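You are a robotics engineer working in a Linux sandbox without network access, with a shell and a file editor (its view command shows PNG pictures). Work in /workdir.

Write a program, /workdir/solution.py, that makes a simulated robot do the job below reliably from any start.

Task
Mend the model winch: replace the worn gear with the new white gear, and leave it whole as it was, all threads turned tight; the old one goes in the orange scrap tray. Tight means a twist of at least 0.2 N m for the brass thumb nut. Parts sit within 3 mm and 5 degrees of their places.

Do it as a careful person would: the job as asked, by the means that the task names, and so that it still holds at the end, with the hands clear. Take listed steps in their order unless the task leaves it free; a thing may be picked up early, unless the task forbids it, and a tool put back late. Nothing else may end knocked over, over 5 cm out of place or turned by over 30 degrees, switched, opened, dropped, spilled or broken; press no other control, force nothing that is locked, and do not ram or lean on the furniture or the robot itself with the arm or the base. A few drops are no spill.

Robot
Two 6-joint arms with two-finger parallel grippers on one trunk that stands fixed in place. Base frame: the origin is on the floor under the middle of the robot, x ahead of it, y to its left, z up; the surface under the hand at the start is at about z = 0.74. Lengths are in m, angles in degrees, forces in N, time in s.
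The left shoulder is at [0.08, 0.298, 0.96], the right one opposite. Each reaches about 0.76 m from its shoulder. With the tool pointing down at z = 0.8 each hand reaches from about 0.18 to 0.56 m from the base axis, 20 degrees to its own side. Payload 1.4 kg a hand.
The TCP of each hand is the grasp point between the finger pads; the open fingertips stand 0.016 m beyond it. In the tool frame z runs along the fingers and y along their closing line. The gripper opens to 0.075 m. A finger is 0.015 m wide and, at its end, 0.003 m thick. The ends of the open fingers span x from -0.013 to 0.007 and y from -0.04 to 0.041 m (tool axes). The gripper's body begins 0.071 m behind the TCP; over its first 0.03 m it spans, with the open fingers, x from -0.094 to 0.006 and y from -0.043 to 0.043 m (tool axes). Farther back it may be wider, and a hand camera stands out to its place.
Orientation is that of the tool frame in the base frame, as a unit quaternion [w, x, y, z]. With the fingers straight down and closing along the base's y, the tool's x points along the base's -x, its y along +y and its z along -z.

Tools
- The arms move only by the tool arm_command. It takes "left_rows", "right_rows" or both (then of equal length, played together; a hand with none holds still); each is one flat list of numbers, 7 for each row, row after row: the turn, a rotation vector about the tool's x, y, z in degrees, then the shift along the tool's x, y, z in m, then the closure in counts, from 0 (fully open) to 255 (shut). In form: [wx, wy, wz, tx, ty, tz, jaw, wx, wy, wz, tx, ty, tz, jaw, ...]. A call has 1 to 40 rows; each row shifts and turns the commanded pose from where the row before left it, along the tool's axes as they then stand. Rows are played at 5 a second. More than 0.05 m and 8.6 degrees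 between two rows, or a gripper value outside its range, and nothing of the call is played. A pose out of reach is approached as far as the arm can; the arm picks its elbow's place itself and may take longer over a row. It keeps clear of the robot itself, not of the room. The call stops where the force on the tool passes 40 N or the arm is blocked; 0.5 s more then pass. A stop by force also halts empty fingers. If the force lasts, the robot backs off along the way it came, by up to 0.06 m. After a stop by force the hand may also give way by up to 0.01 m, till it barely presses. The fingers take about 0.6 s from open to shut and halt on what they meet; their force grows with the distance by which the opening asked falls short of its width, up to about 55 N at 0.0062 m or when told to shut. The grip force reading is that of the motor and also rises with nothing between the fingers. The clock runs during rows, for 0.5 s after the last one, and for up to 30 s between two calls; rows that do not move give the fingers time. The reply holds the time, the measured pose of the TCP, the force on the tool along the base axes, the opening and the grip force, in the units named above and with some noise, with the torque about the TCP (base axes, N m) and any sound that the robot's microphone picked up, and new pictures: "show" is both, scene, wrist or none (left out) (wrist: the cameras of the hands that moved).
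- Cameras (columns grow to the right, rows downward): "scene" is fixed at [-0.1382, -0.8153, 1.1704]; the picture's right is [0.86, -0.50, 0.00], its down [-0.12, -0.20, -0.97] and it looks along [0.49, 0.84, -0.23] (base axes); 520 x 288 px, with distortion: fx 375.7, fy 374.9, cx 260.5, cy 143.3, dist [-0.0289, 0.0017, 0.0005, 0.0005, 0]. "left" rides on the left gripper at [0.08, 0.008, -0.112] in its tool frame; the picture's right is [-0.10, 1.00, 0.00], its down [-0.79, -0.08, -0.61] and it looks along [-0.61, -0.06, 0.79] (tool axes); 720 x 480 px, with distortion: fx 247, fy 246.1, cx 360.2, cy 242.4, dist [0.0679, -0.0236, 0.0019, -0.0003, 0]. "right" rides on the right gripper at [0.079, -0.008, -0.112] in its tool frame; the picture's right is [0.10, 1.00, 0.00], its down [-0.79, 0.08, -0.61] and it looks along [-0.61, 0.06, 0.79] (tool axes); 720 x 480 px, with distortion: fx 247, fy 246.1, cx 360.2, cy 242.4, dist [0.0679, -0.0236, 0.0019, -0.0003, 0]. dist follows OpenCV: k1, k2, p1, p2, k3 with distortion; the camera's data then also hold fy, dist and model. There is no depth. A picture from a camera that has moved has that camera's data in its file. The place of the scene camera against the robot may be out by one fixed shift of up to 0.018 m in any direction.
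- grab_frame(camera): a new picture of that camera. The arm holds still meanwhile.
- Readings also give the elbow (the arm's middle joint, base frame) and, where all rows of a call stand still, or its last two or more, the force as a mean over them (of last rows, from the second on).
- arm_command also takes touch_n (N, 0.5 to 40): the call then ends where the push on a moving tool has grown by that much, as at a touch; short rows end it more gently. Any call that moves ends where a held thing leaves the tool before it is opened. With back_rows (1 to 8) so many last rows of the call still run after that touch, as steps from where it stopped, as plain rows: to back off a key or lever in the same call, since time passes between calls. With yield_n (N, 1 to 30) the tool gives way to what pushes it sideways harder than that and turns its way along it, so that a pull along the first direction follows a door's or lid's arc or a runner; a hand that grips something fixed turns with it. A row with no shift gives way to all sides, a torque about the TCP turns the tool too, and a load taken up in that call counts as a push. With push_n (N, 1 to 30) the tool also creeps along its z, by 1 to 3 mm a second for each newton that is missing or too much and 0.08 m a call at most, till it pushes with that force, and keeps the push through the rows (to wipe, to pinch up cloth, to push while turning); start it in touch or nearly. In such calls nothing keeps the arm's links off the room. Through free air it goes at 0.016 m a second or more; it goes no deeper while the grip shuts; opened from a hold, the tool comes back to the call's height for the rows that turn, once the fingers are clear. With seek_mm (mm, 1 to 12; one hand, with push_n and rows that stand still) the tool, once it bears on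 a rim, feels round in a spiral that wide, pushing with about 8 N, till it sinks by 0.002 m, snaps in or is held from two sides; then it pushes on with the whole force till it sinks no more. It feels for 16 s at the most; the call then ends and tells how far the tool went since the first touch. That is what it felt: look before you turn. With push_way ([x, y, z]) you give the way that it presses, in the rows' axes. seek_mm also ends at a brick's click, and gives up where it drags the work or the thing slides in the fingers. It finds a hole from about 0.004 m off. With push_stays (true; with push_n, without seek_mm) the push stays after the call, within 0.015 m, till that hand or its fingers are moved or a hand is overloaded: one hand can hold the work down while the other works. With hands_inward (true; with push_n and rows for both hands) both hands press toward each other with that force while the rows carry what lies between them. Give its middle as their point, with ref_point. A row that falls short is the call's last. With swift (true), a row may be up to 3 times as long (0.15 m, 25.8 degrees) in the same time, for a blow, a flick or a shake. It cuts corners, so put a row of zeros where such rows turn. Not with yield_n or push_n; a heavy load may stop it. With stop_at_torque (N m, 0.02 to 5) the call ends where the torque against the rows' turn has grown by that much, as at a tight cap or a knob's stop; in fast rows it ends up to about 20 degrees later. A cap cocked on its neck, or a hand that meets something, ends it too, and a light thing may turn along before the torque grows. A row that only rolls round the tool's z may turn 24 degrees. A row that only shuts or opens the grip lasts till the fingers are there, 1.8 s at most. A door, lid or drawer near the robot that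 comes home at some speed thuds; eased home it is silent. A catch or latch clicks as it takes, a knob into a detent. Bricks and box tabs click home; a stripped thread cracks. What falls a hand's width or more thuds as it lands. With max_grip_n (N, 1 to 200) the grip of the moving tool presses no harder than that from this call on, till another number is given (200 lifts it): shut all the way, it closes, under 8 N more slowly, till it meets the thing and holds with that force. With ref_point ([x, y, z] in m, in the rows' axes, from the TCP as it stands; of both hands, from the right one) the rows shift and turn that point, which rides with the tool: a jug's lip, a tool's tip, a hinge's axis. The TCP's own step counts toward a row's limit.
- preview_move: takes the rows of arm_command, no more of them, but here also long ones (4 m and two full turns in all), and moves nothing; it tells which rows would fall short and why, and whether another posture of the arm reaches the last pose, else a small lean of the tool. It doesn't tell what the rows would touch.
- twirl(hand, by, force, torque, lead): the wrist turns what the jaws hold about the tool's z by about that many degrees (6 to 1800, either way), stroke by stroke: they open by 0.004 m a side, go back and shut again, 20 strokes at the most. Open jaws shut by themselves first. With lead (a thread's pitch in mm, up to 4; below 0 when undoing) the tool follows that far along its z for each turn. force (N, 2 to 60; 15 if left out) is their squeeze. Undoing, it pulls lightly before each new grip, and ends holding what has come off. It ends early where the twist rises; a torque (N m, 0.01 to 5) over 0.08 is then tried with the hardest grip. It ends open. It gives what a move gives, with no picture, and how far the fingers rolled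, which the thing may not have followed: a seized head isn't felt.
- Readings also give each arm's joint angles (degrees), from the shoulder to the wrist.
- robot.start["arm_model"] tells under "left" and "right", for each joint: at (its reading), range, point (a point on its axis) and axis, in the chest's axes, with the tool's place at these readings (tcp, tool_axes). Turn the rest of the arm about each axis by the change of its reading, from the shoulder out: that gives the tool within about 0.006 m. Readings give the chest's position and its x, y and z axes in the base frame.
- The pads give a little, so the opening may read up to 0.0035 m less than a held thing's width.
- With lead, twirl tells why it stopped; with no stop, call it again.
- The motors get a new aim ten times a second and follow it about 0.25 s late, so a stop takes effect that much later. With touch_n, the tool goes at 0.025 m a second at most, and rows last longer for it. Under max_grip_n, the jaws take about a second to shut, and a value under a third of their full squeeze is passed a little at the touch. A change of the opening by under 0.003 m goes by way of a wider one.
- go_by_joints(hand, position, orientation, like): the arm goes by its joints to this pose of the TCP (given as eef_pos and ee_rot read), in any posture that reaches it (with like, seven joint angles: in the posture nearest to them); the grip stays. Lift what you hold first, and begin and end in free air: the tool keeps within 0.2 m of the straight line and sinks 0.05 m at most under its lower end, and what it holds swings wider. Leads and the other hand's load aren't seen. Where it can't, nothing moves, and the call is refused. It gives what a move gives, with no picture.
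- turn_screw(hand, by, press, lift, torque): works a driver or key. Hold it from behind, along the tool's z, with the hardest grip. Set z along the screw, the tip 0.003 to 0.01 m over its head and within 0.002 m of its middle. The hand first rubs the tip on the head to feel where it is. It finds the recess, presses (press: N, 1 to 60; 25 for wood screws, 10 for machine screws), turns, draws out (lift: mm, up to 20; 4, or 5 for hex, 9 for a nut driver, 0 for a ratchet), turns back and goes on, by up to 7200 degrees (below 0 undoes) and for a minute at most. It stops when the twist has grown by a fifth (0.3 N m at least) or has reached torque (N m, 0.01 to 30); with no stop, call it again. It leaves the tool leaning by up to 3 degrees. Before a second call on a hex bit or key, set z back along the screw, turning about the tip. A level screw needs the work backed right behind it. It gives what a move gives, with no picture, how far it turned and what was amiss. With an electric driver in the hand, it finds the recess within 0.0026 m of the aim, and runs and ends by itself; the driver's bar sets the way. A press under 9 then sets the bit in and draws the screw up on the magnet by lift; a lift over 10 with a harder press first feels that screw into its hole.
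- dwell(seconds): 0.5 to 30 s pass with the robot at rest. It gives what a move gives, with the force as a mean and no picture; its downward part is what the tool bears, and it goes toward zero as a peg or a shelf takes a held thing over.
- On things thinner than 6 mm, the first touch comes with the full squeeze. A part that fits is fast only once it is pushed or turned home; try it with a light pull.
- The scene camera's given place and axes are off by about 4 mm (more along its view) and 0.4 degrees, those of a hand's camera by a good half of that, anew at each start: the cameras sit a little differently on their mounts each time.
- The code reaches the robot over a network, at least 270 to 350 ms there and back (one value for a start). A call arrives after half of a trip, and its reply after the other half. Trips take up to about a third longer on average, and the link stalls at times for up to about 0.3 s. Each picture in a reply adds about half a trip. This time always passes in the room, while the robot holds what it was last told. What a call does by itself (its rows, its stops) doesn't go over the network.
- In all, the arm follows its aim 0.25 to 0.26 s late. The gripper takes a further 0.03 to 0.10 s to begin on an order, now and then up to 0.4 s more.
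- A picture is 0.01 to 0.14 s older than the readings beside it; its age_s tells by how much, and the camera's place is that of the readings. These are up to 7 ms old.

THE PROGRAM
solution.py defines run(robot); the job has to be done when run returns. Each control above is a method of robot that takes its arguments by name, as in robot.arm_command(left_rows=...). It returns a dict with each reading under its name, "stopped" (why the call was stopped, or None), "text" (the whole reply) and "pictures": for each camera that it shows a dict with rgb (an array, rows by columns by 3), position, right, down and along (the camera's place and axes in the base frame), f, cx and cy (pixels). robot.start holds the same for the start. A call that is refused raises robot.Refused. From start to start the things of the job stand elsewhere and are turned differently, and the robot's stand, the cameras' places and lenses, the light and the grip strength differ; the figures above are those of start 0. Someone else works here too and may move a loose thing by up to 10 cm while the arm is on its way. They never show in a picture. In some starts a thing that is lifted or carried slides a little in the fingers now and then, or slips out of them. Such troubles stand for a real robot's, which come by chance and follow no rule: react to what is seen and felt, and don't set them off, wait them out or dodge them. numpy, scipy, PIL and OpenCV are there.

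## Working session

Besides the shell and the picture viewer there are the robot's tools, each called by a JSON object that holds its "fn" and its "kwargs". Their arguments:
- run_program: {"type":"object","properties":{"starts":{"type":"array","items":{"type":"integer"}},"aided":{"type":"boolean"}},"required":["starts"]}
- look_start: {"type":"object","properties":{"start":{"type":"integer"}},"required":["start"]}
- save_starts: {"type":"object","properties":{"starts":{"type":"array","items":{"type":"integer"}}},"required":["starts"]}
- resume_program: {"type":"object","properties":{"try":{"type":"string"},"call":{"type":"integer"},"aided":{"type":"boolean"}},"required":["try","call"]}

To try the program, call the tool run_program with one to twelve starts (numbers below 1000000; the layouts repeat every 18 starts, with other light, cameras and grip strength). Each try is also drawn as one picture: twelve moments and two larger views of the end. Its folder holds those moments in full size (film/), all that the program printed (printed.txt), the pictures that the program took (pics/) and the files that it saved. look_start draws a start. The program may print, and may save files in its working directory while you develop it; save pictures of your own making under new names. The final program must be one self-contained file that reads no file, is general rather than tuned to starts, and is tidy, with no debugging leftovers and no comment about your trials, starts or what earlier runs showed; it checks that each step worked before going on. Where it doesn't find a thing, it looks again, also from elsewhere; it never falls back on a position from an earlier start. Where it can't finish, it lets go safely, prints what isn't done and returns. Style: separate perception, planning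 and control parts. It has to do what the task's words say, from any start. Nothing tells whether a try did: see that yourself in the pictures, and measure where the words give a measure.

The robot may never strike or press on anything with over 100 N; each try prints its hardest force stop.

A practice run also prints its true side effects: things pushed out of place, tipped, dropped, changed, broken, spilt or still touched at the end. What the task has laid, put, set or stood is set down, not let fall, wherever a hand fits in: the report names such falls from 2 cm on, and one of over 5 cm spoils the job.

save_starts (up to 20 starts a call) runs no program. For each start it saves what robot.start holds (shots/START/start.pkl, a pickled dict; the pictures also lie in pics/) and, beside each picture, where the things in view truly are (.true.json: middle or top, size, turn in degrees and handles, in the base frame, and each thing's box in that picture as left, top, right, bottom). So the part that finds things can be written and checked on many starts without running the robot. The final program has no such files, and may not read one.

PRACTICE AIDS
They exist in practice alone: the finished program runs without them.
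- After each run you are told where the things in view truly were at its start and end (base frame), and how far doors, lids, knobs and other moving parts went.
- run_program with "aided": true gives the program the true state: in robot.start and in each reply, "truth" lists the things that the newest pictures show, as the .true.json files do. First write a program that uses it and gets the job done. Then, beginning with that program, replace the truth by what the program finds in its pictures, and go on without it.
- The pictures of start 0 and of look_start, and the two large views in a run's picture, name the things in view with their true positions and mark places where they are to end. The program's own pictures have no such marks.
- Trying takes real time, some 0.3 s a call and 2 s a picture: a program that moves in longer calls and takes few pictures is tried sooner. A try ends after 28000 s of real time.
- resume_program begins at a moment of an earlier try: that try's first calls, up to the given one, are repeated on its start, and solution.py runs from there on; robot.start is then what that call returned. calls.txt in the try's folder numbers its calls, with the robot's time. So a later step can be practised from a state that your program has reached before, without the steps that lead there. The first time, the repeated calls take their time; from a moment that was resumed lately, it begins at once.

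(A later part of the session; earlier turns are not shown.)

```bash
cd /workdir && cat src/d_plan.py src/e_arm.py src/dev_log.py
```

```text
# ======================================================================================
# Planning: reach, grips, free places and ways
# ======================================================================================

class Chain:
    """The joints of one arm, in the base frame as the motors read it. Works on stacks of postures."""

    MARGINS = np.array([5, 5, 24, 3, 10, 5])
    COMFORT = np.array([20, 20, 55, 10, 30, 25])

    def __init__(self, start, hand):
        model = start["arm_model"][hand]
        chest = pose(start["chest position"], np.array(start["chest axes"], float).T)
        self.used = np.flatnonzero(np.linalg.norm(model["axis"], axis=1) > 0.5)
        self.rest = np.array(model["at"], float)[self.used]
        self.range = np.array(model["range"], float)[self.used]
        self.points = apply(chest, np.array(model["point"])[self.used])
        self.axes = unit(np.array(model["axis"], float)[self.used]) @ chest[:3, :3].T
        self.tool = chest @ pose(model["tcp"], Rotation.from_matrix(np.array(model["tool_axes"]).T).as_matrix())
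        self.wrist = apply(inverse(self.tool), self.points[-1])

    def forward(self, angles):
        """The tool's poses, and their turn (degrees) and shift for a degree of each joint."""
        moved, axes, points = np.tile(np.eye(4), (len(angles), 1, 1)), [], []
        for axis, point, change in zip(self.axes, self.points, (angles - self.rest).T):
            axes.append(moved[:, :3, :3] @ axis)
            points.append(moved[:, :3, :3] @ point + moved[:, :3, 3])
            joint = np.tile(np.eye(4), (len(angles), 1, 1))
            joint[:, :3, :3] = turn(change[:, None] * axis, 1)
            joint[:, :3, 3] = point - joint[:, :3, :3] @ point
            moved = moved @ joint
        tools = moved @ self.tool
        slopes = np.concatenate([axes, np.radians(np.cross(axes, tools[:, :3, 3] - points))], -1)
        return tools, slopes.transpose(1, 2, 0)

    def solve(self, targets):
        """Joint angles for each pose, and the strain of each posture: 0 at ease, infinite out of reach."""
        targets = np.asarray(targets)
        angles = np.tile(self.rest, (len(targets), 1))
        scale = np.array([1, 1, 1, 300, 300, 300])
        for _ in range(18):
            tools, slopes = self.forward(angles)
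            miss = scale * np.hstack([turn_of(targets[:, :3, :3] @ tools[:, :3, :3].transpose(0, 2, 1)),
                                      targets[:, :3, 3] - tools[:, :3, 3]])
            if np.abs(miss).max() < 0.01:
                break
            slopes = (slopes * scale[:, None]).transpose(0, 2, 1)
            step = np.linalg.solve(slopes @ slopes.transpose(0, 2, 1) + 1e-3 * np.eye(6), slopes @ miss[..., None])[..., 0]
            angles = angles + step * np.minimum(1, 30 / (np.abs(step).max(1, keepdims=True) + 1e-9))
            angles[:, 2] = np.maximum(angles[:, 2], self.range[2, 0] + 8)
        angles = wrapped(angles)
        room = np.minimum(angles - self.range[:, 0], self.range[:, 1] - angles)
        strain = (np.maximum((self.COMFORT - room) / (self.COMFORT - self.MARGINS), 0) ** 2).sum(1)
        return angles, np.where((room > self.MARGINS).all(1) & (np.abs(miss).max(1) < 0.3), strain, np.inf)


PINCH = np.array([-1, 0, 16]) * MM
TILTS = (0, 8, 16, 24, 32, 40)
YAWS = np.arange(0, 360, 10)


def gripper_points(gap):
    """Points on the fingers, the gripper's body and the camera, in the tool frame."""
    points = []
    for z in np.arange(16, -61, -4):
        back = np.interp(-z, [-16, -10, 12, 40, 60], [-7, -10.4, -26, -45, -55])
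        thick = np.interp(-z, [-16, 8, 16, 45, 60], [2.5, 6.3, 8.6, 21, 25])
        points += [(x, side * (gap / MM / 2 + y), z) for x in np.linspace(back, 7, int((7 - back) / 5) + 2)
                   for y in (0, thick) for side in (-1, 1)]
    body = grid(np.linspace(-94, 7, 11), np.linspace(-50, 50, 11), [-66])
    camera = grid(np.linspace(55, 110, 6), np.linspace(-30, 30, 7), [-90])
    return np.vstack([points, body, camera]) * MM


def opening_for(part):
    return part.width + 19 * MM


def pinch_pose(point, yaw, tilt):
    """The tool with its fingertips no lower than the point, leaning back by tilt about their closing line."""
    rotation = turn(Z, yaw) @ turn(Y, -tilt) @ POINTING_DOWN
    return pose(point + 7 * MM * np.sin(np.radians(tilt)) * Z - rotation @ PINCH, rotation)


def grip_on(part, tilt):
    """The tool's pose in the frame of a part that it grips."""
    return pinch_pose(part.tip_height * Z, 90, tilt)


def above(tool, solids, load=None):
    """The tool raised, where need be, so that fingertips and load (points in its frame) pass over the solids."""
    points = apply(tool, FINGERTIPS if load is None else np.vstack([FINGERTIPS, load]))
    lift = 25 * MM - points[:, 2].min()
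    for solid in solids:
        level = np.c_[points[:, :2], np.full(len(points), solid.top)]
        beyond = np.maximum(solid.distance(level) - 40 * MM, 0)
        lift = max(lift, (solid.top + 14 * MM - beyond - points[:, 2]).max())
    return raised(tool, max(lift, 0))


FINGERTIPS = grid([-7, 7], [-35, 0, 35], [16]) * MM


def load_points(part, grip):
    return apply(inverse(grip), np.vstack([solid.corners() for solid in part.solids()]))


def best_stance(arm, scene, part, place, grip, turns):
    """The cost and the tool's pose for holding the part at a place, turned by one of turns; or (inf, None)."""
    solids = scene.obstacles(without=part)
    tools = [place @ pose(rotation=turn(Z, angle)) @ grip for angle in turns]
    lift = (above(tools[0], solids, load_points(part, grip)) - tools[0])[2, 3]
    angles, strain = arm.postures(tools + [raised(tool, lift) for tool in tools])
    costs = strain.reshape(2, -1).max(0) + 0.002 * np.abs(angles[:len(tools), -1])
    points = np.vstack([gripper_points(gap) for gap in (part.width, opening_for(part))])
    best = np.inf, None
    for k in np.argsort(costs):
        if costs[k] >= best[0]:
            break
        shape = apply(tools[k], points)
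        lowest = shape[:, 2].min()
        room = min([solid.distance(shape).min() for solid in solids if solid.top > lowest + 1 * MM] + [1])
        beyond_board = max(0, shape[:, 0].max() - BOARD_CENTRE[0] - BOARD_HALF[0])
        cost = costs[k] + 2 * max(0, 1 - room / (9 * MM)) ** 2 + (beyond_board / (60 * MM)) ** 2
        if room > 3 * MM and cost < best[0]:
            best = cost, tools[k]
    return best


def plan_release(arm, scene, part, grip, places):
    """The cost, the place and the tool's pose for the best of the places, which come in order of liking."""
    best = np.inf, None, None
    for rank, place in enumerate(places):
        if 0.15 * rank < best[0]:
            cost, tool = best_stance(arm, scene, part, place, grip, YAWS if part.round else [0])
            if cost + 0.15 * rank < best[0]:
                best = cost + 0.15 * rank, place, tool
    return best


def plan_grip(arms, scene, part, places):
    """The arm and the tool's pose for taking the part so that it can go to one of the places; or None."""
    best, choice = np.inf, None
    for tilt in TILTS:
        for arm in arms:
            for side in [0] if part.round else [0, 180]:
                effort = (tilt / 25) ** 2 + (0.3 if arm.parked else 0)
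                if effort >= best:
                    continue
                grip = pose(rotation=turn(Z, side)) @ grip_on(part, tilt)
                cost, tool = best_stance(arm, scene, part, part.place, grip, YAWS if part.round else [0])
                if effort + cost < best:
                    cost += effort + plan_release(arm, scene, part, grip, places)[0]
                    if cost < best:
                        best, choice = cost, (arm, tool)
    return choice


def plan_strokes(arms, nut_place):
    """The arm, its tilt and the range of yaws for turning a nut; or None."""
    yaws = np.arange(0, 360, 5)
    best, choice = 0, None
    for arm in arms:
        for tilt in TILTS[:-1]:
            tools = [pinch_pose(nut_place[:3, 3] + height * Z, yaw, tilt) for height in (0, 15 * MM) for yaw in yaws]
            angles, strain = arm.postures(tools)
            usable = np.isfinite(strain).reshape(2, -1).all(0)
            for first in np.flatnonzero(usable & ~np.roll(usable, 1)):
                run = (first + np.arange(np.argmin(np.roll(usable, -first)))) % len(yaws)
                span = 5 * (len(run) - 1)
                worth = span - 1.5 * tilt - 40 * strain[run].mean() - (10 if arm.parked else 0)
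                if span >= 40 and worth + 100 > best:
                    best, choice = worth + 100, (arm, tilt, yaws[first], yaws[first] + span)
    return choice


def plan_view_of(arms, scene, point):
    """The arm and a tool pose from which its camera sees the point well; or None."""
    best, choice = np.inf, None
    for arm in arms:
        toward = unit((point - arm.shoulder())[:2])
        for back, tilt, aside in grid([0, 0.05, 0.1], [0, 15, 30], [-40, 0, 40]):
            yaw = np.degrees(np.arctan2(toward[1], toward[0])) + aside
            tool = pinch_pose(np.array([*(point[:2] - back * toward), 0.08]), yaw, tilt)
            tool = above(tool, scene.obstacles(without=arm.part), arm.load())
            cost = 10 * back + tilt / 40 + abs(aside) / 200 + (0.5 if arm.parked else 0)
            if cost < best and (cost := cost + arm.postures([tool])[1][0]) < best:
                best, choice = cost, (arm, tool)
    return choice


def room_at(part, centres, solids):
    """How far the part's outline, set at each of the centres, stays from the solids."""
    spine = np.outer(np.linspace(-1, 1, 1 if part.round else 11) * part.half[1], Y)
    points = (np.c_[centres, np.zeros(len(centres))][:, None] + spine).reshape(-1, 3)
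    room = np.min([solid.distance(points + solid.top * Z) for solid in solids], 0)
    return room.reshape(len(centres), -1).min(1) - part.radius - part.half[0]


def free_places(scene, part, count=8):
    """Places on the board to lay a part aside, the handiest first."""
    places, solids = [], scene.obstacles(without=part)
    rails = np.array([[RAIL_X, 0]])
    if part is scene.bar:
        if room_at(part, rails, scene.standing(without=part))[0] > 12 * MM:
            places.append(pose((RAIL_X, 0, RAIL_TOP)))
    elif scene.bar.mounted:
        solids = solids + [solid.moved(free_places(scene, scene.bar)[0]) for solid in scene.bar.solids()]
    inset = BOARD_HALF - part.half - part.radius - 20 * MM
    centres = BOARD_CENTRE + grid(*(np.arange(-h, h, 8 * MM) for h in inset))
    room = room_at(part, centres, solids)
    cost = np.linalg.norm(centres - part.home[:2, 3], axis=1) + np.maximum(centres[:, 0] + 60 * MM, 0)
    cost = np.where(room > 14 * MM, cost + 4 * np.maximum(30 * MM - room, 0), np.inf)
    while len(places) < count and np.isfinite(cost.min()):
        centre = centres[cost.argmin()]
        places.append(pose((*centre, 0)))
        cost[np.linalg.norm(centres - centre, axis=1) < 45 * MM] = np.inf
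    return places


def plan_way(arm, scene, target):
    """Poses from where the tool is to above the target: up, then by the joints' shortest way over all things."""
    solids, load = scene.obstacles(without=arm.part), arm.load()
    ends = [above(tool, solids, load) for tool in (arm.planned, target)]
    first, last = arm.chain.solve([arm.errors.reading_for(end) for end in ends])[0]
    count = int(max(np.linalg.norm((ends[1] - ends[0])[:3, 3]) / 0.025, np.abs(last - first).max() / 7)) + 1
    between = arm.chain.forward(np.linspace(first, last, count + 1)[1:-1])[0] if count > 1 else []
    return [ends[0]] + [above(arm.errors.true_for(tool), solids, load) for tool in between] + [ends[1]]


# ======================================================================================
# Control: one arm
# ======================================================================================

FULL_GAP = 75 * MM


class Trouble(Exception):
    """A step could not be finished."""


class ErrorMap:
    """Relates a hand's readings to its true poses, by blending what pictures have shown."""

    def __init__(self, wrist):
        self.wrist = np.r_[wrist, 1]
        self.reads, self.trues = np.zeros((2, 0, 4, 4))
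        self.heading = np.eye(3)

    def learn(self, read, true):
        kept = pose_distance(self.trues, true) > 25 * MM
        self.reads, self.trues = (np.concatenate([old[kept][-30:], [new]])
                                  for old, new in ((self.reads, read), (self.trues, true)))
        reads, trues = ((poses @ self.wrist)[:, :2] for poses in (self.reads, self.trues))
        moments = (reads - reads.mean(0)).T @ (trues - trues.mean(0))
        self.heading = turn(Z, yaw_of(moments + 0.005 * (read[:3, :3] @ true[:3, :3].T)[:2, :2]))

    def convert(self, given, sources, targets, heading):
        weights = (pose_distance(sources, given) + 5 * MM) ** -3
        weights[-1] *= 3
        weights /= weights.sum()
        wrists = (targets @ self.wrist)[:, :3] + ((given - sources) @ self.wrist)[:, :3] @ heading.T
        u, _, v = np.linalg.svd(np.einsum("n,nij,nkj->ik", weights, targets[:, :3, :3], sources[:, :3, :3]))
        rotation = u @ v @ given[:3, :3]
        return pose(weights @ wrists - rotation @ self.wrist[:3], rotation)

    def reading_for(self, true):
        return self.convert(true, self.trues, self.reads, self.heading)

    def true_for(self, reading):
        return self.convert(reading, self.reads, self.trues, self.heading.T)


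class Arm:
    """Moves one hand to true poses in the board frame."""

    def __init__(self, robot, hand):
        self.robot, self.hand = robot, hand
        self.reply = robot.start
        self.chain = Chain(robot.start, hand)
        self.errors = ErrorMap(self.chain.wrist)
        self.mount = None                # the camera's pose on the tool
        self.aim = self.read             # the commanded pose
        self.goal = None                 # the true pose that it is meant to give
        self.sag = np.zeros(6)           # by what the command has to lead the reading everywhere
        self.trim = np.zeros(6)          # and by what more, against friction, just here
        self.jaw = 0
        self.parked = False
        self.part, self.grip = None, None   # what it holds, and the tool's pose in that part's frame

    @property
    def read(self):
        return read_pose(self.reply, self.hand)

    @property
    def tool(self):
        return self.errors.true_for(self.read)

    @property
    def planned(self):
        return self.tool if self.goal is None else self.goal

    @property
    def gap(self):
        return self.reply[self.hand + "_finger_gap"]

    def load(self):
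        return None if self.part is None else load_points(self.part, self.grip)

    def shoulder(self):
        return self.errors.true_for(pose(self.chain.points[0], self.read[:3, :3]))[:3, 3]

    def postures(self, tools):
        return self.chain.solve([self.errors.reading_for(tool) for tool in tools])

    def play(self, aims, gap=None, rest=0, show=False, **options):
        """Set the jaws, then lead the command through the aims. Tells whether all rows were played."""
        rows, at = [], self.aim
        if gap is not None:
            self.jaw = float(np.clip(255 * (1 - gap / FULL_GAP), 0, 255))
            rows.append([0, 0, 0, 0, 0, 0, self.jaw])
        scale = 3 if options.get("swift") else 1
        for aim in aims:
            for step in steps_between(at, aim, scale * 0.045, scale * 8.5):
                local = inverse(at) @ step
                rows.append([*turn_of(local[:3, :3]), *local[:3, 3], self.jaw])
                at = step
        rows += [[0, 0, 0, 0, 0, 0, self.jaw]] * rest
        for first in range(0, len(rows), 40):
            flat = [float(x) for row in rows[first:first + 40] for x in row]
            shown = {"show": "wrist"} if show and first + 40 >= len(rows) else {}
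            self.reply = self.robot.arm_command(**{self.hand + "_rows": flat}, **shown, **options)
            if self.reply["stopped"] or "out of reach" in self.reply["text"]:
                self.aim, self.goal, self.trim = self.read, None, np.zeros(6)
                return False
        self.aim = at
        return True

    def move(self, *targets, step=0.03, swing=8.0, **how):
        """Go straight through the true poses."""
        aims, at = [], self.planned
        for target in targets:
            for there in steps_between(at, target, step, swing):
                self.trim = self.trim * np.exp(-pose_distance(at, there) / (40 * MM))
                aims.append(offset_by(self.errors.reading_for(there), self.sag + self.trim))
                at = there
        self.goal = at
        return self.play(aims, **how)

    def correct(self, goal, gain=0.9, **how):
        """Lead the command on by what the free hand still lacks to a true pose nearby."""
        self.goal, wanted = goal, self.errors.reading_for(goal)
        self.sag += 0.15 * (offset_between(self.read, self.aim) - self.sag)
        aim = offset_by(self.aim, gain * offset_between(self.read, wanted))
        self.trim = offset_between(wanted, aim) - self.sag
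        return self.play([aim], **how)

    def picture(self):
        if self.hand not in self.reply.get("pictures", {}):
            self.reply = {**self.reply, **self.robot.grab_frame(camera=self.hand)}
        picture = Picture(self.reply, self.hand)
        if self.mount is not None:
            cover_gripper(picture, self.mount)
        return picture


import pickle as _pk, os as _os
np.set_printoptions(precision=2,suppress=True,linewidth=200)
def _pack(r):
    r=dict(r)
    if r.get('pictures'): r['pictures']={k:({**v,'rgb':cv2.imencode('.png',np.asarray(v['rgb']),[cv2.IMWRITE_PNG_COMPRESSION,1])[1].tobytes()} if not isinstance(v['rgb'],bytes) else v) for k,v in r['pictures'].items()}
    return r
def unpack(r):
    r=dict(r)
    if r.get('pictures'): r['pictures']={k:({**v,'rgb':cv2.imdecode(np.frombuffer(v['rgb'],np.uint8),1)} if isinstance(v['rgb'],bytes) else v) for k,v in r['pictures'].items()}
    return r
def stream(folder):
    with open(folder+'/log.pkl','rb') as f:
        while True:
            try: e=_pk.load(f)
            except (EOFError,_pk.UnpicklingError): return
            if isinstance(e[0],list):
                for x in e[0]: yield ('call',)+x
                for n in e[1]: yield ('note',)+n
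            else: yield e
def load(folder):
    E=list(stream(folder));return [e[1:] for e in E if e[0]=='call'],[e[1:] for e in E if e[0]=='note']
class Logged:
    def __init__(s,robot,replay=None,out='log.pkl'):
        s.r=robot;s.Refused=robot.Refused;s.n=0;s.upto=0;s.start=robot.start
        if replay:
            s.old=(e for e in stream('/workdir/runs/'+replay[0]) if e[0]=='call');s.upto=replay[1];s.start=unpack(next(s.old)[3])
        s.f=open(out,'wb');s.put('call','start',{},_pack(s.start))
    def put(s,*e): _pk.dump(e,s.f);s.f.flush()
    @property
    def live(s): return s.n>=s.upto
    def __getattr__(s,n):
        def g(**k):
            if s.n<s.upto:
                _,name,args,r=next(s.old)
                if name!=n or args.keys()!=k.keys() or any(np.shape(args[x])!=np.shape(k[x]) for x in k): print('REPLAY DIFFERS',s.n+1,name,n)
                k=args
            else: r=getattr(s.r,n)(**k)
            s.n+=1;s.put('call',n,k,_pack(r));return unpack(r)
        return g
    def note(s,*a): s.put('note',s.n,*a)
    def dump(s): s.f.close()
def extra(r): return [l for l in r['text'].split('\n') if not l.startswith(('left_','right_','chest','time_s','left joints','right joints'))]
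def truth(r,name):
    T=r.get('truth') or []
    return [(t['centre'],t.get('yaw'),t.get('tilt')) for t in T if t['name']==name and 'centre' in t]
```

```bash
cd /workdir && cat src/x1.py src/x2.py src/x3.py; cat ov.py; cat an5.py; cat pics.py; ls runs; ls runs/013_start8; cat t_init.py
```

```text
SOL=[Solid((0,.0165),0,.021,.024,.036),Solid((0,.0165),0,.011,.024,.048),Solid((0,-.0165),0,.024,.034,.048),Solid((0,-.0165),0,.016,.03,.065),Solid((0,0),(.014,.074),0.0001,.066,.074)]+[Solid((0,b*.062),0,.013,.074,.088) for b in (-1,1)]
def tp(x,y,z,yaw=0,tilt=0): return pose(np.array([x,y,z])*MM,turn(Z,yaw)@turn(Y,-tilt)@POINTING_DOWN)
def boot(robot):
    a=Arm(robot,'left');p=a.picture();a.mount,_=find_mount(p);cover_gripper(p,a.mount);cam=a.read@a.mount
    c,f=max((locate_camera(p,inverse(g)@cam,SOL,(30,24,16,10,6,3,2,2)) for g in board_guesses(p,cam)),key=lambda x:x[1].matched)
    a.errors.learn(a.read,c@inverse(a.mount))
    b=Arm(robot,'right');b.play([pose((0.2,-0.4,1.0),POINTING_DOWN)])
    return a
def align(a,T,sol,tol=.0006,n=6,go=True,ztol=.0015):
    if go: a.move(T,rest=1,show=True)
    for i in range(n):
        p=a.look(sol);t=a.tool;e=T[:3,3]-t[:3,3];er=turn_of(T[:3,:3]@t[:3,:3].T)
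        a.robot.note('look',t,a.mount,p.camera is not None)
        if (np.hypot(*e[:2])<tol and abs(e[2])<ztol) or i==n-1: break
        a.correct(rest=1,show=True)
    if a.robot.live and (i>3 or p.camera is None): print('align',i,e*1e3,er,p.camera is not None and round(p.fit.share,2))
def tyaw(t): return yaw_of(t@pose(rotation=POINTING_DOWN))
def state(a,tag,name='brass thumb nut',sol=SOL,n=1):
    p=a.look(sol);t=a.tool;r=a.reply
    a.robot.note(tag,t,a.mount,p.camera is not None)
    if a.robot.live: print(a.robot.n,tag,r['time_s'],(t[:3,3]*1e3).round(1),round(tyaw(t)),'gap %.1f'%(a.gap*1e3),a.force.round(1),r['left_ft_torque'][2],r['stopped'] or '',truth(r,name)[:n],*[x for x in extra(r) if not x.startswith('stopped')])
def unscrew(a,y,y0,y1,sw,back):
    align(a,tp(0,y,112,y0),SOL,.002,2,ztol=.004)
    z=94
    align(a,tp(0,y,z,y0),SOL,.0012,3,ztol=.002)
    for k in range(11):
        mid=(y0+y1)/2
        a.move(tp(0,y,z,mid),tp(0,y,z+.5,y1),swing=sw,swift=True,gap=0,max_grip_n=40);z+=.55
        g=a.gap;e=(a.tool[:3,3]-a.goal[:3,3])*1e3 if a.goal is not None else None
        if k==10: break
        a.move(tp(0,y,z+3,y1-20),tp(0,y,z+3,mid),tp(0,y,z+3,y0+20),tp(0,y,z,y0),swing=back,swift=True,gap=.042,rest=1,show=True)
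        p=a.look(SOL);a.robot.note('look',a.tool,a.mount,p.camera is not None)
        e2=(a.tool[:3,3]-tp(0,y,z)[:3,3])*1e3
        print(a.robot.n,a.reply['time_s'],'%.1f'%(g*1e3),e.round(1),e2.round(1),[t[1:] for t in truth(a.reply,'brass thumb nut') if abs(t[0][1]-.085-y*MM)<.01],*extra(a.reply))
        if np.hypot(*e2[:2])>2.5 or abs(e2[2])>3: a.correct()
    a.move(tp(0,y,120,y1),step=.004,rest=2,show=True);state(a,'lift',n=2)
def put(a,x,y,z,yaw,gap,sol,name,high=125):
    t=a.goal.copy();t[2,3]=high*MM
    a.move(t,tp(x,y,high,yaw),tp(x,y,z+12,yaw),rest=1,show=True);state(a,'over',name,sol)
    a.move(tp(x,y,z-4,yaw),step=.004,rest=2,show=True);state(a,'down',name,sol)
    a.move(tp(x,y,z+10,yaw),tp(x,y,high,yaw),gap=gap,show=True);state(a,'up',name,sol)
def take(a,x,y,z,yaw,gap,sol,name,up=125,force=30):
    a.move(tp(x,y,130,yaw),gap=gap);align(a,tp(x,y,z+22,yaw),sol,.001,3,ztol=.004);align(a,tp(x,y,z,yaw),sol,.0007,4,ztol=.001)
    a.play([],gap=0,max_grip_n=force,show=True);state(a,'grip',name,sol)
    a.move(tp(x,y,z+14,yaw),step=.003,rest=2,show=True);state(a,'lift',name,sol)
    a.move(tp(x,y,up,yaw),step=.005,rest=2,show=True);state(a,'lift',name,sol)
def run(robot):
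    robot=Logged(robot)
    try:
        a=boot(robot)
        a.move(tp(-20,30,140),gap=.042,show=True);a.look(SOL)
        unscrew(a,62,-120,90,12,17);put(a,-90,130,20,0,.045,SOL,'brass thumb nut')
        unscrew(a,-62,-135,75,17,25);put(a,-90,-110,20,0,.045,SOL,'brass thumb nut')
        take(a,0,5,83,-90,.046,SOL[:5],'bearing bar');put(a,-115,5,22.3,-90,.046,SOL[:4],'bearing bar')
        take(a,0,-16.5,72,-90,.052,SOL[:4],'winch drum',up=135);put(a,0,150,48,-90,.055,SOL[:2],'winch drum',135)
        take(a,0,16.5,54,-90,.04,SOL[:2],'worn gear');put(a,19,-178,34,-90,.04,[],'worn gear')
        for x,y,z,yaw,t in ((0,0,110,0,20),(0,0,110,-90,20),(0,-16,95,0,40),(0,62,105,0,40),(0,150,70,-30,0),(0,150,60,-30,35),(-90,130,40,0,0),(-115,0,50,-90,0),(75,-46,50,-60,0)):
            g=a.goal.copy();g[2,3]=.125
            a.move(g,tp(x,y,125,yaw,t),tp(x,y,z,yaw,t),gap=.075,rest=1,show=True);p=a.look([]);robot.note('photo',a.tool,a.mount,p.camera is not None)
        g=a.goal.copy();g[2,3]=.135;a.move(g)
    finally: robot.dump()
def run(robot):
    robot=Logged(robot)
    try:
        a=Arm(robot,'left');b=Arm(robot,'right');b.play([pose((0.2,-0.4,1.0),POINTING_DOWN)])
        def P(d,yaw=-40): return pose(np.array([.43,.12,.915])+np.array(d)*MM,turn(Z,yaw)@POINTING_DOWN)
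        def go(d,yaw=-40,step=.025,**k): a.play(steps_between(a.aim,P(d,yaw),step,8.3),**k)
        go([0,0,0])
        for ax in (X,Y,Z):
            for s in (1,-1):
                go(20*s*ax);go([0,0,0],step=.01);a.play([],rest=3)
        for ax,n in ((Z,8),(X,5),(Y,5)):
            for k in list(range(1,n+1))+list(range(n-1,-n-1,-1))+list(range(-n+1,1)): go(-1.5*k*ax)
        for yaw in (-120,-50,20,90,20,-50,-120): go([0,0,0],yaw)
        rng=np.random.default_rng(0)
        for k in range(14): go(rng.uniform(-1,1,3)*[60,80,15]+[0,0,15],rng.uniform(-100,60))
    finally: robot.dump()
import sys
exec(open('/workdir/solution.py').read())
from mont import montage
_L={}
def pic(folder,c,hand='left'):
    if folder not in _L: _L.clear();_L[folder]=load('/workdir/runs/'+folder)
    log,notes=_L[folder]
    n=[n for n in notes if n[0]>=c and len(n)>3 and isinstance(n[2],np.ndarray)][0]
    r=unpack(log[n[0]][2]);p=Picture(r,hand);p.mount=n[3];p.tool=n[2];p.camera=n[2]@n[3];cover_gripper(p,n[3]);p.reply=r;p.n=n[0];return p
def view(p,centre,half=15,s=12,plane='top',gain=1.0):
    """rectified view: plane 'top' (level) or 'side' (vertical plane through centre facing the camera)"""
    g=(np.arange(-half*s,half*s)+.5)/s*MM;c=np.array(centre)*MM
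    if plane=='top': u,v=-Y,-X
    else:
        d=c-p.camera[:3,3];d[2]=0;d=unit(d);u,v=np.cross(d,Z),-Z
    P=c+g[None,:,None]*u+g[:,None,None]*v;px=p.pixels(P).astype(np.float32)
    im=cv2.remap(p.rgb,px[...,0],px[...,1],cv2.INTER_LANCZOS4);im=np.clip(255*(np.clip(im,0,255)/255*gain)**.75,0,255).astype(np.uint8)[...,::-1].copy()
    def draw(pts,col=(0,255,0)):
        pts=np.array(pts)*MM;e=p.camera[:3,3];n=np.cross(u,v);t=((c-e)@n)/((pts-e)@n);q=e+(pts-e)*t[:,None]-c
        for a in np.stack([q@u,q@v],1)/MM*s+half*s: cv2.circle(im,(int(a[0]),int(a[1])),1,col,-1)
    cv2.putText(im,str(p.n),(2,12),0,.4,(0,255,255))
    return im,draw
def ring(x,y,z,r,n=24): return [(x+r*np.cos(a),y+r*np.sin(a),z) for a in np.linspace(0,2*np.pi,n,endpoint=False)]
import sys,pickle
exec(open('solution.py').read())
log,notes=load(sys.argv[1]);a,b=int(sys.argv[2]),int(sys.argv[3]);h=sys.argv[4] if len(sys.argv)>4 else 'left'
for i in range(a,min(b+1,len(log))):
    n,k,r=log[i];rows=np.array(k.get(h+'_rows',[0]*7)).reshape(-1,7)
    print(i,n,'rows',len(rows),'dt %.1f'%(r['time_s']-log[i-1][2]['time_s']),np.array(r[h+'_eef_pos'])*1e3,round(tyaw(read_pose(r,h))),'gap %.1f'%(r[h+'_finger_gap']*1e3),r[h+'_grip_force'],r[h+'_ft_force'],r[h+'_ft_torque'],{x:v for x,v in k.items() if 'rows' not in x},extra(r))
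import sys
exec(open('/workdir/solution.py').read())
from mont import montage
# pics.py folder out cols scale x0,y0,x1,y1 calls...
log,notes=load(sys.argv[1]);x0,y0,x1,y1=map(int,sys.argv[5].split(','));ims=[]
for c in sys.argv[6:]:
    c=str(next(i for i in range(int(c),len(log)) if log[i][2].get("pictures")));r=unpack(log[int(c)][2]);im=list(r['pictures'].values())[0]['rgb'][::-1,::-1,::-1][y0:y1,x0:x1].copy()
    cv2.putText(im,c,(2,12),0,.4,(0,255,255));ims.append(im)
cv2.imwrite(sys.argv[2],montage(ims,int(sys.argv[3]),float(sys.argv[4])))
002_start0
003_start0
004_start11
004_start8
005_start8
008_start8
009_start8
010_start8
011_start8
012_start1
012_start10
012_start12
012_start3
012_start5
013_start8
calls.txt
film
film.png
log.pkl
pics
printed.txt
solution.py
import pickle,json,time,sys
exec(''.join(open('src/'+f).read() for f in ('a_head.py','b_picture.py','c_winch.py')))
np.set_printoptions(precision=1,suppress=True,linewidth=160)
sol=[Solid((0,.0165),0,.021,.024,.036),Solid((0,.0165),0,.011,.024,.048),Solid((0,-.0165),0,.024,.034,.048),Solid((0,-.0165),0,.016,.03,.065),Solid((0,0),(.014,.074),0.0001,.066,.074)]+[Solid((0,b*.062),0,.013,.074,.088) for b in (-1,1)]
out=[];t0=time.time()
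for s in range(54):
    d=pickle.load(open(f'shots/{s}/start.pkl','rb'))
    O=np.array([t['centre'] for c in ('left','scene') for t in json.load(open(f'shots/{s}/pics/000_{c}.true.json'))['things'] if t['name']=='winch housing'][0]);O[2]=.753
    for h in HANDS:
        p=Picture(d,h);m,sh=find_mount(p);cover_gripper(p,m)
        cam=p.read_tool@m
        best=None
        for g in board_guesses(p,cam):
            c,f=locate_camera(p,inverse(g)@cam,sol,(30,24,16,10,6,3,2,2))
            if best is None or f.matched>best[1].matched: best=(c,f,g)
        c,f,g=best;tool=c@inverse(m)
        dp=(tool[:3,3]+O-p.read_tool[:3,3])*1e3;dr=turn_of(tool[:3,:3]@p.read_tool[:3,:3].T)
        out.append((s,h,c,f.share,dp,dr))
        if f.share<.6 or np.abs(dp).max()>12 or sh<.7: print(s,h,'mount',round(sh,2),f.matched,f.expected,dp,dr,'guess',(g[:3,3]-O)*1e3,round(yaw_of(g)))
print(time.time()-t0)
ok=[o for o in out if o[3]>=.75]
print(len(ok),np.std([o[4] for o in ok],0),np.mean([o[4] for o in ok],0),np.std([o[5] for o in ok],0),np.mean([o[5] for o in ok],0),np.abs([o[5] for o in ok]).max(0))
pickle.dump(out,open('init.pkl','wb'))
```

View /workdir/start0/pics/000_left.png

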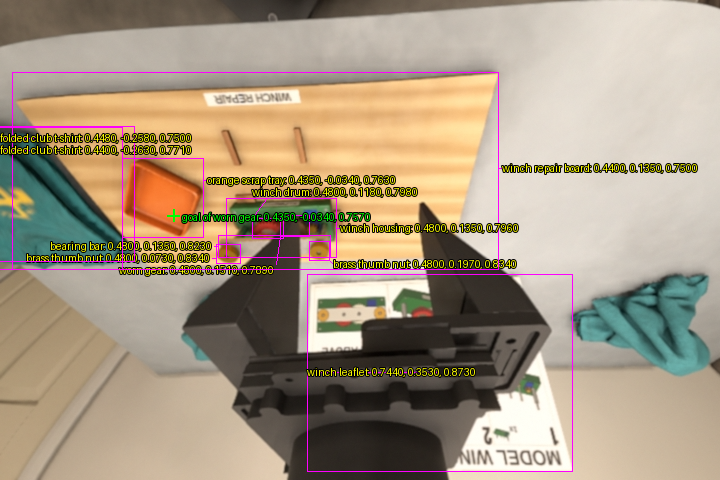

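View /workdir/runs/013_start8/film.png

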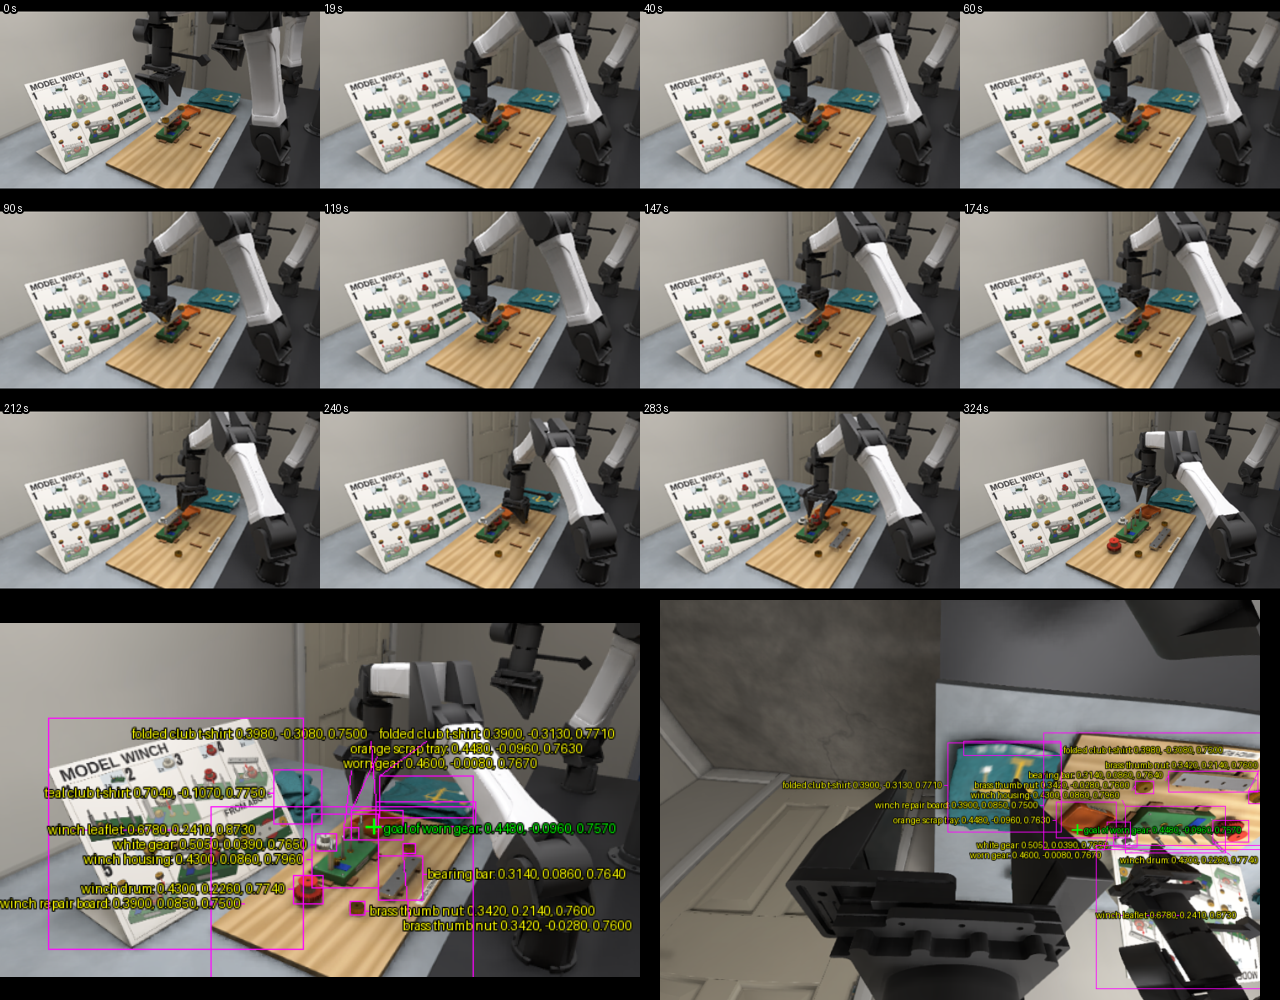

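```bash
cd /workdir && cat runs/013_start8/printed.txt | cut -c1-220 | head -80; cat shots/0/pics/000_scene.true.json | head -c 3000; ls v | head -80
```

```text
8 23.8 24.9 [ 0.6 -0.4 -2. ] [ 0.1  2.2 -4. ] [(119.0, 0)]
11 34.5 24.9 [ 1.1  0.1 -0. ] [ 0.4  0.1 -1.2] [(-31.0, 0)]
13 44.5 24.9 [ 0.6 -0.7 -1.6] [-0.1  1.  -0.8] [(178.0, 0)]
15 54.6 24.9 [ 0.1  0.6 -1.9] [ 1.2  1.1 -1.5] [(27.0, 0)]
17 64.4 24.7 [ 0.6 -1.7 -2.5] [ 0.5  1.4 -1.1] [(-124.0, 0)]
19 74.4 24.7 [ 0.5 -1.3 -1.7] [ 0.1  1.2 -2.5] [(85.0, 0)]
21 84.4 24.9 [-0.  -0.8 -2.2] [ 1.1  1.  -1.7] [(-66.0, 0)]
23 94.1 24.8 [ 0.7 -1.1 -1.8] [ 0.8  0.5 -1.8] [(142.0, 0)]
25 103.7 24.6 [-0.  -0.  -2.3] [ 1.6  1.3 -2.5] [(-9.0, 0)]
27 113.5 24.5 [ 1.2 -1.  -2.6] [ 1.3  1.1 -2.1] [(-161.0, 0)]
29 lift 121.6 [ -1.3  62.  115.3] 90 gap 24.3 [ 0.4  0.3 -0.8] -0.03  [([0.429, 0.147, 0.858], 48.0, 1), ([0.43, 0.023, 0.834], -90.0, 0)]
30 over 126.3 [-86.7 129.3  32.2] 0 gap 24.3 [ 0.1 -0.4  0.1] -0.02  [([0.344, 0.213, 0.776], -42.0, 1)]
31 down 128.7 [-88.5 129.6  18.4] 0 gap 24.3 [-0.1 -0.2  0.1] 0.0  [([0.342, 0.214, 0.762], -42.0, 1)]
32 up 131.2 [-89.8 128.3 121.4] 0 gap 45.3 [ 0.3 -0.2 -0.7] 0.02  [([0.342, 0.214, 0.76], -40.0, 0)]
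39 150.2 24.3 [-0.3 -0.6 -2.5] [ 2.4  1.5 -3.3] [(119.0, 0)]
42 159.4 24.4 [-0.4 -0.8 -1.2] [ 1.4  0.5 -3.7] [(-31.0, 0)]
45 168.8 24.4 [ 0.5  1.4 -1.7] [-0.6  1.2 -4.2] [(179.0, 0)]
48 178.0 24.1 [0.6 1.3 0.7] [-0.3  1.2 -2.8] [(30.0, 0)]
50 186.4 24.1 [ 0.3  0.6 -2. ] [ 0.1  1.4 -3.5] [(-120.0, 0)]
53 195.7 24.3 [0.3 0.4 0.9] [-0.6  0.4 -2.5] [(89.0, 0)]
55 204.2 24.4 [ 0.1  0.6 -2.5] [ 0.9  0.8 -1.7] [(-61.0, 0)]
57 212.5 24.4 [-0.  -0.6 -1. ] [-0.1  2.  -2.1] [(147.0, 0)]
59 220.8 24.4 [-0.2  0.3 -2.4] [ 1.1  1.8 -2.8] [(-4.0, 0)]
61 228.9 24.5 [ 0.2 -0.7  1. ] [-0.6  2.1 -1.8] [(-153.0, 0)]
63 lift 235.9 [ -0.8 -61.4 112.8] 75 gap 24.3 [-0.5  0.2 -0.8] -0.01  [([0.342, 0.214, 0.76], -40.0, 0), ([0.428, 0.024, 0.854], 57.0, 0)]
64 over 240.2 [ -89.1 -112.2   33. ] 0 gap 24.4 [ 0.  -0.6 -0.1] -0.01  [([0.342, 0.214, 0.76], -40.0, 0)]
65 down 242.6 [ -88.7 -112.3   19.5] 0 gap 24.3 [-0.4  0.  -0.2] 0.03  [([0.342, 0.214, 0.76], -40.0, 0)]
66 up 245.1 [ -92.2 -115.7  117.4] -1 gap 45.4 [-2.   2.1 -0.5] -0.04  [([0.342, 0.214, 0.76], -40.0, 0)]
72 grip 256.6 [-0.1  5.3 81.7] -90 gap 27.4 [-0.4  0.3  0.2] -0.03  [([0.429, 0.085, 0.824], -90.0, 0)]
73 lift 259.1 [-0.2  6.1 88.1] -90 gap 27.4 [ 0.4 -0.4 -1.3] 0.01  [([0.429, 0.086, 0.83], -90.0, 1)]
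74 lift 261.9 [  1.    5.5 115.3] -90 gap 27.4 [-1.3  0.7 -1.5] -0.02  [([0.43, 0.085, 0.857], -90.0, 1)]
75 over 265.0 [-116.8    6.5   33.6] -90 gap 27.4 [ 0.4  1.  -0.3] -0.01  [([0.314, 0.086, 0.776], -90.0, 0)]
76 down 267.3 [-116.6    6.4   22.3] -90 gap 27.4 [-1.1  0.8  3. ] 0.0  [([0.314, 0.086, 0.765], -90.0, 0)]
77 up 269.8 [-115.5    5.5  122.3] -90 gap 45.4 [-1.3  1.2 -1.2] -0.03  [([0.314, 0.086, 0.764], -90.0, 0)]
86 grip 284.7 [ -0.1 -15.1  69.7] -90 gap 32.7 [ 1.3 -1.  -0.4] -0.03  [([0.429, 0.069, 0.799], -90.0, 0)]
87 lift 287.2 [  0.2 -15.4  81.2] -90 gap 32.7 [-0.2  0.3 -1. ] 0.02  [([0.43, 0.069, 0.81], -90.0, 0)]
88 lift 290.7 [  0.  -16.1 128.7] -90 gap 32.7 [ 0.5  0.3 -1. ] -0.03  [([0.429, 0.068, 0.857], -90.0, 0)]
89 over 294.1 [  0.4 150.9  61.1] -90 gap 32.7 [ 0.   0.6 -0.3] 0.0  [([0.43, 0.231, 0.79], -91.0, 9)]
90 down 296.4 [  0.9 149.7  45.6] -90 gap 32.7 [-0.1 -0.2  2.2] 0.0  [([0.43, 0.231, 0.775], -91.0, 9)]
91 up 298.8 [  0.1 153.  132.9] -90 gap 54.8 [-1.3  0.8 -1.2] 0.07  [([0.43, 0.226, 0.774], -90.0, 0)]
98 grip 311.5 [ 0.1 16.2 52.5] -90 gap 16.3 [-1.2  1.   0.1] -0.01  [([0.43, 0.102, 0.79], -91.0, 0)]
99 lift 314.0 [ 0.  16.4 61.4] -90 gap 16.3 [ 0.   0.4 -0.7] -0.03  [([0.429, 0.102, 0.799], -91.0, 0)]
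100 lift 317.9 [ -1.1  17.3 120.1] -90 gap 16.3 [-0.4  0.7 -0.9] 0.0  [([0.428, 0.103, 0.858], -91.0, 0)]
101 over 320.1 [ 12.5 -77.7 127. ] -90 gap 16.3 [ 1.3 -0.6  0.5] 0.0  [([0.442, 0.008, 0.864], -91.0, 1)] left hand out of reach, approached as far as the arm can: row 5 (row 5: joint 4 at its end (1 is at the shoulder);
102 down 322.2 [  8.2 -85.1 108.2] -90 gap 16.3 [ 0.7 -0.9  0. ] -0.03  [([0.438, 0.001, 0.846], -91.0, 0)] left hand out of reach, approached as far as the arm can: row 5 (row 5: joint 4 at its end (1 is at the shoulder
103 up 324.0 [  9.6 -93.8 107.6] -90 gap 40.2 [-0.4 -0.4  0.9] 0.02  [([0.46, -0.008, 0.767], -13.0, 131)] left hand out of reach, approached as far as the arm can: row 2 (row 2: joint 4 at its end (1 is at the shoulder)
Traceback (most recent call last):
  File "solution.py", line 729, in run
    g=a.goal.copy();g[2,3]=.125
      ^^^^^^^^^^^
AttributeError: 'NoneType' object has no attribute 'copy'
{"time_s": 0.0, "things": [{"name": "white gear", "centre": [0.557, 0.08, 0.765], "size": [0.041, 0.041, 0.024], "yaw": 84.0, "tilt": 0, "foot_top_z": [0.753, 0.777], "box": [304, 179, 318, 190]}, {"name": "winch drum", "centre": [0.48, 0.118, 0.798], "size": [0.047, 0.047, 0.041], "yaw": -90.0, "tilt": 0, "foot_top_z": [0.777, 0.818], "box": [275, 167, 290, 181]}, {"name": "bearing bar", "centre": [0.48, 0.135, 0.823], "size": [0.148, 0.028, 0.008], "yaw": -90.0, "tilt": 0, "foot_top_z": [0.819, 0.827], "box": [265, 158, 299, 173]}, {"name": "brass thumb nut", "centre": [0.48, 0.197, 0.834], "size": [0.026, 0.026, 0.014], "yaw": -90.0, "tilt": 0, "foot_top_z": [0.827, 0.841], "box": [267, 154, 275, 160]}, {"name": "brass thumb nut", "centre": [0.48, 0.073, 0.834], "size": [0.026, 0.026, 0.014], "yaw": -90.0, "tilt": 0, "foot_top_z": [0.827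, 0.841], "box": [288, 163, 297, 170]}, {"name": "worn gear", "centre": [0.48, 0.151, 0.789], "size": [0.041, 0.041, 0.024], "yaw": -90.0, "tilt": 0, "foot_top_z": [0.777, 0.801], "box": [271, 169, 280, 180]}, {"name": "orange scrap tray", "top": [0.435, -0.034, 0.757], "size": [0.09, 0.07], "yaw": -39.0}, {"name": "winch repair board", "centre": [0.44, 0.135, 0.75], "size": [0.56, 0.28, 0.02], "yaw": -90.0, "tilt": 0, "foot_top_z": [0.74, 0.76], "box": [237, 161, 368, 238]}, {"name": "winch housing", "centre": [0.48, 0.135, 0.796], "size": [0.15, 0.07, 0.086], "yaw": -90.0, "tilt": 0, "foot_top_z": [0.753, 0.839], "box": [260, 163, 304, 195]}, {"name": "orange scrap tray", "centre": [0.435, -0.034, 0.763], "size": [0.1, 0.08, 0.02], "yaw": -39.0, "tilt": 0, "foot_top_z": [0.753, 0.773], "box": [281, 194, 319, 213]}, {"name": "folded club t-shirt", "centre": [0.44, -0.263, 0.771], "size": [0.215, 0.244, 0.021], "yaw": -89.0, "tilt": 0, "foot_top_z": [0.761, 0.781], "box": [300, 211, 429, 266]}, {"name": "folded club t-shirt", "centre": [0.448, -0.258, 0.75], "size": [0.215, 0.244, 0.021], "yaw": -91.0, "tilt": 0, "foot_top_z": [0.738, 0.762], "box": [300, 232, 428, 273]}, {"name": "winch leaflet", "centre": [0.744, 0.353, 0.873], "size": [0.42, 0.193, 0.265], "yaw": -89.0, "tilt": 0, "foot_top_z": [0.74, 1.005], "box": [259, 91, 362, 180]}]}004_start11.png
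004_start8.png
a.png
m1.png
m2.png
```

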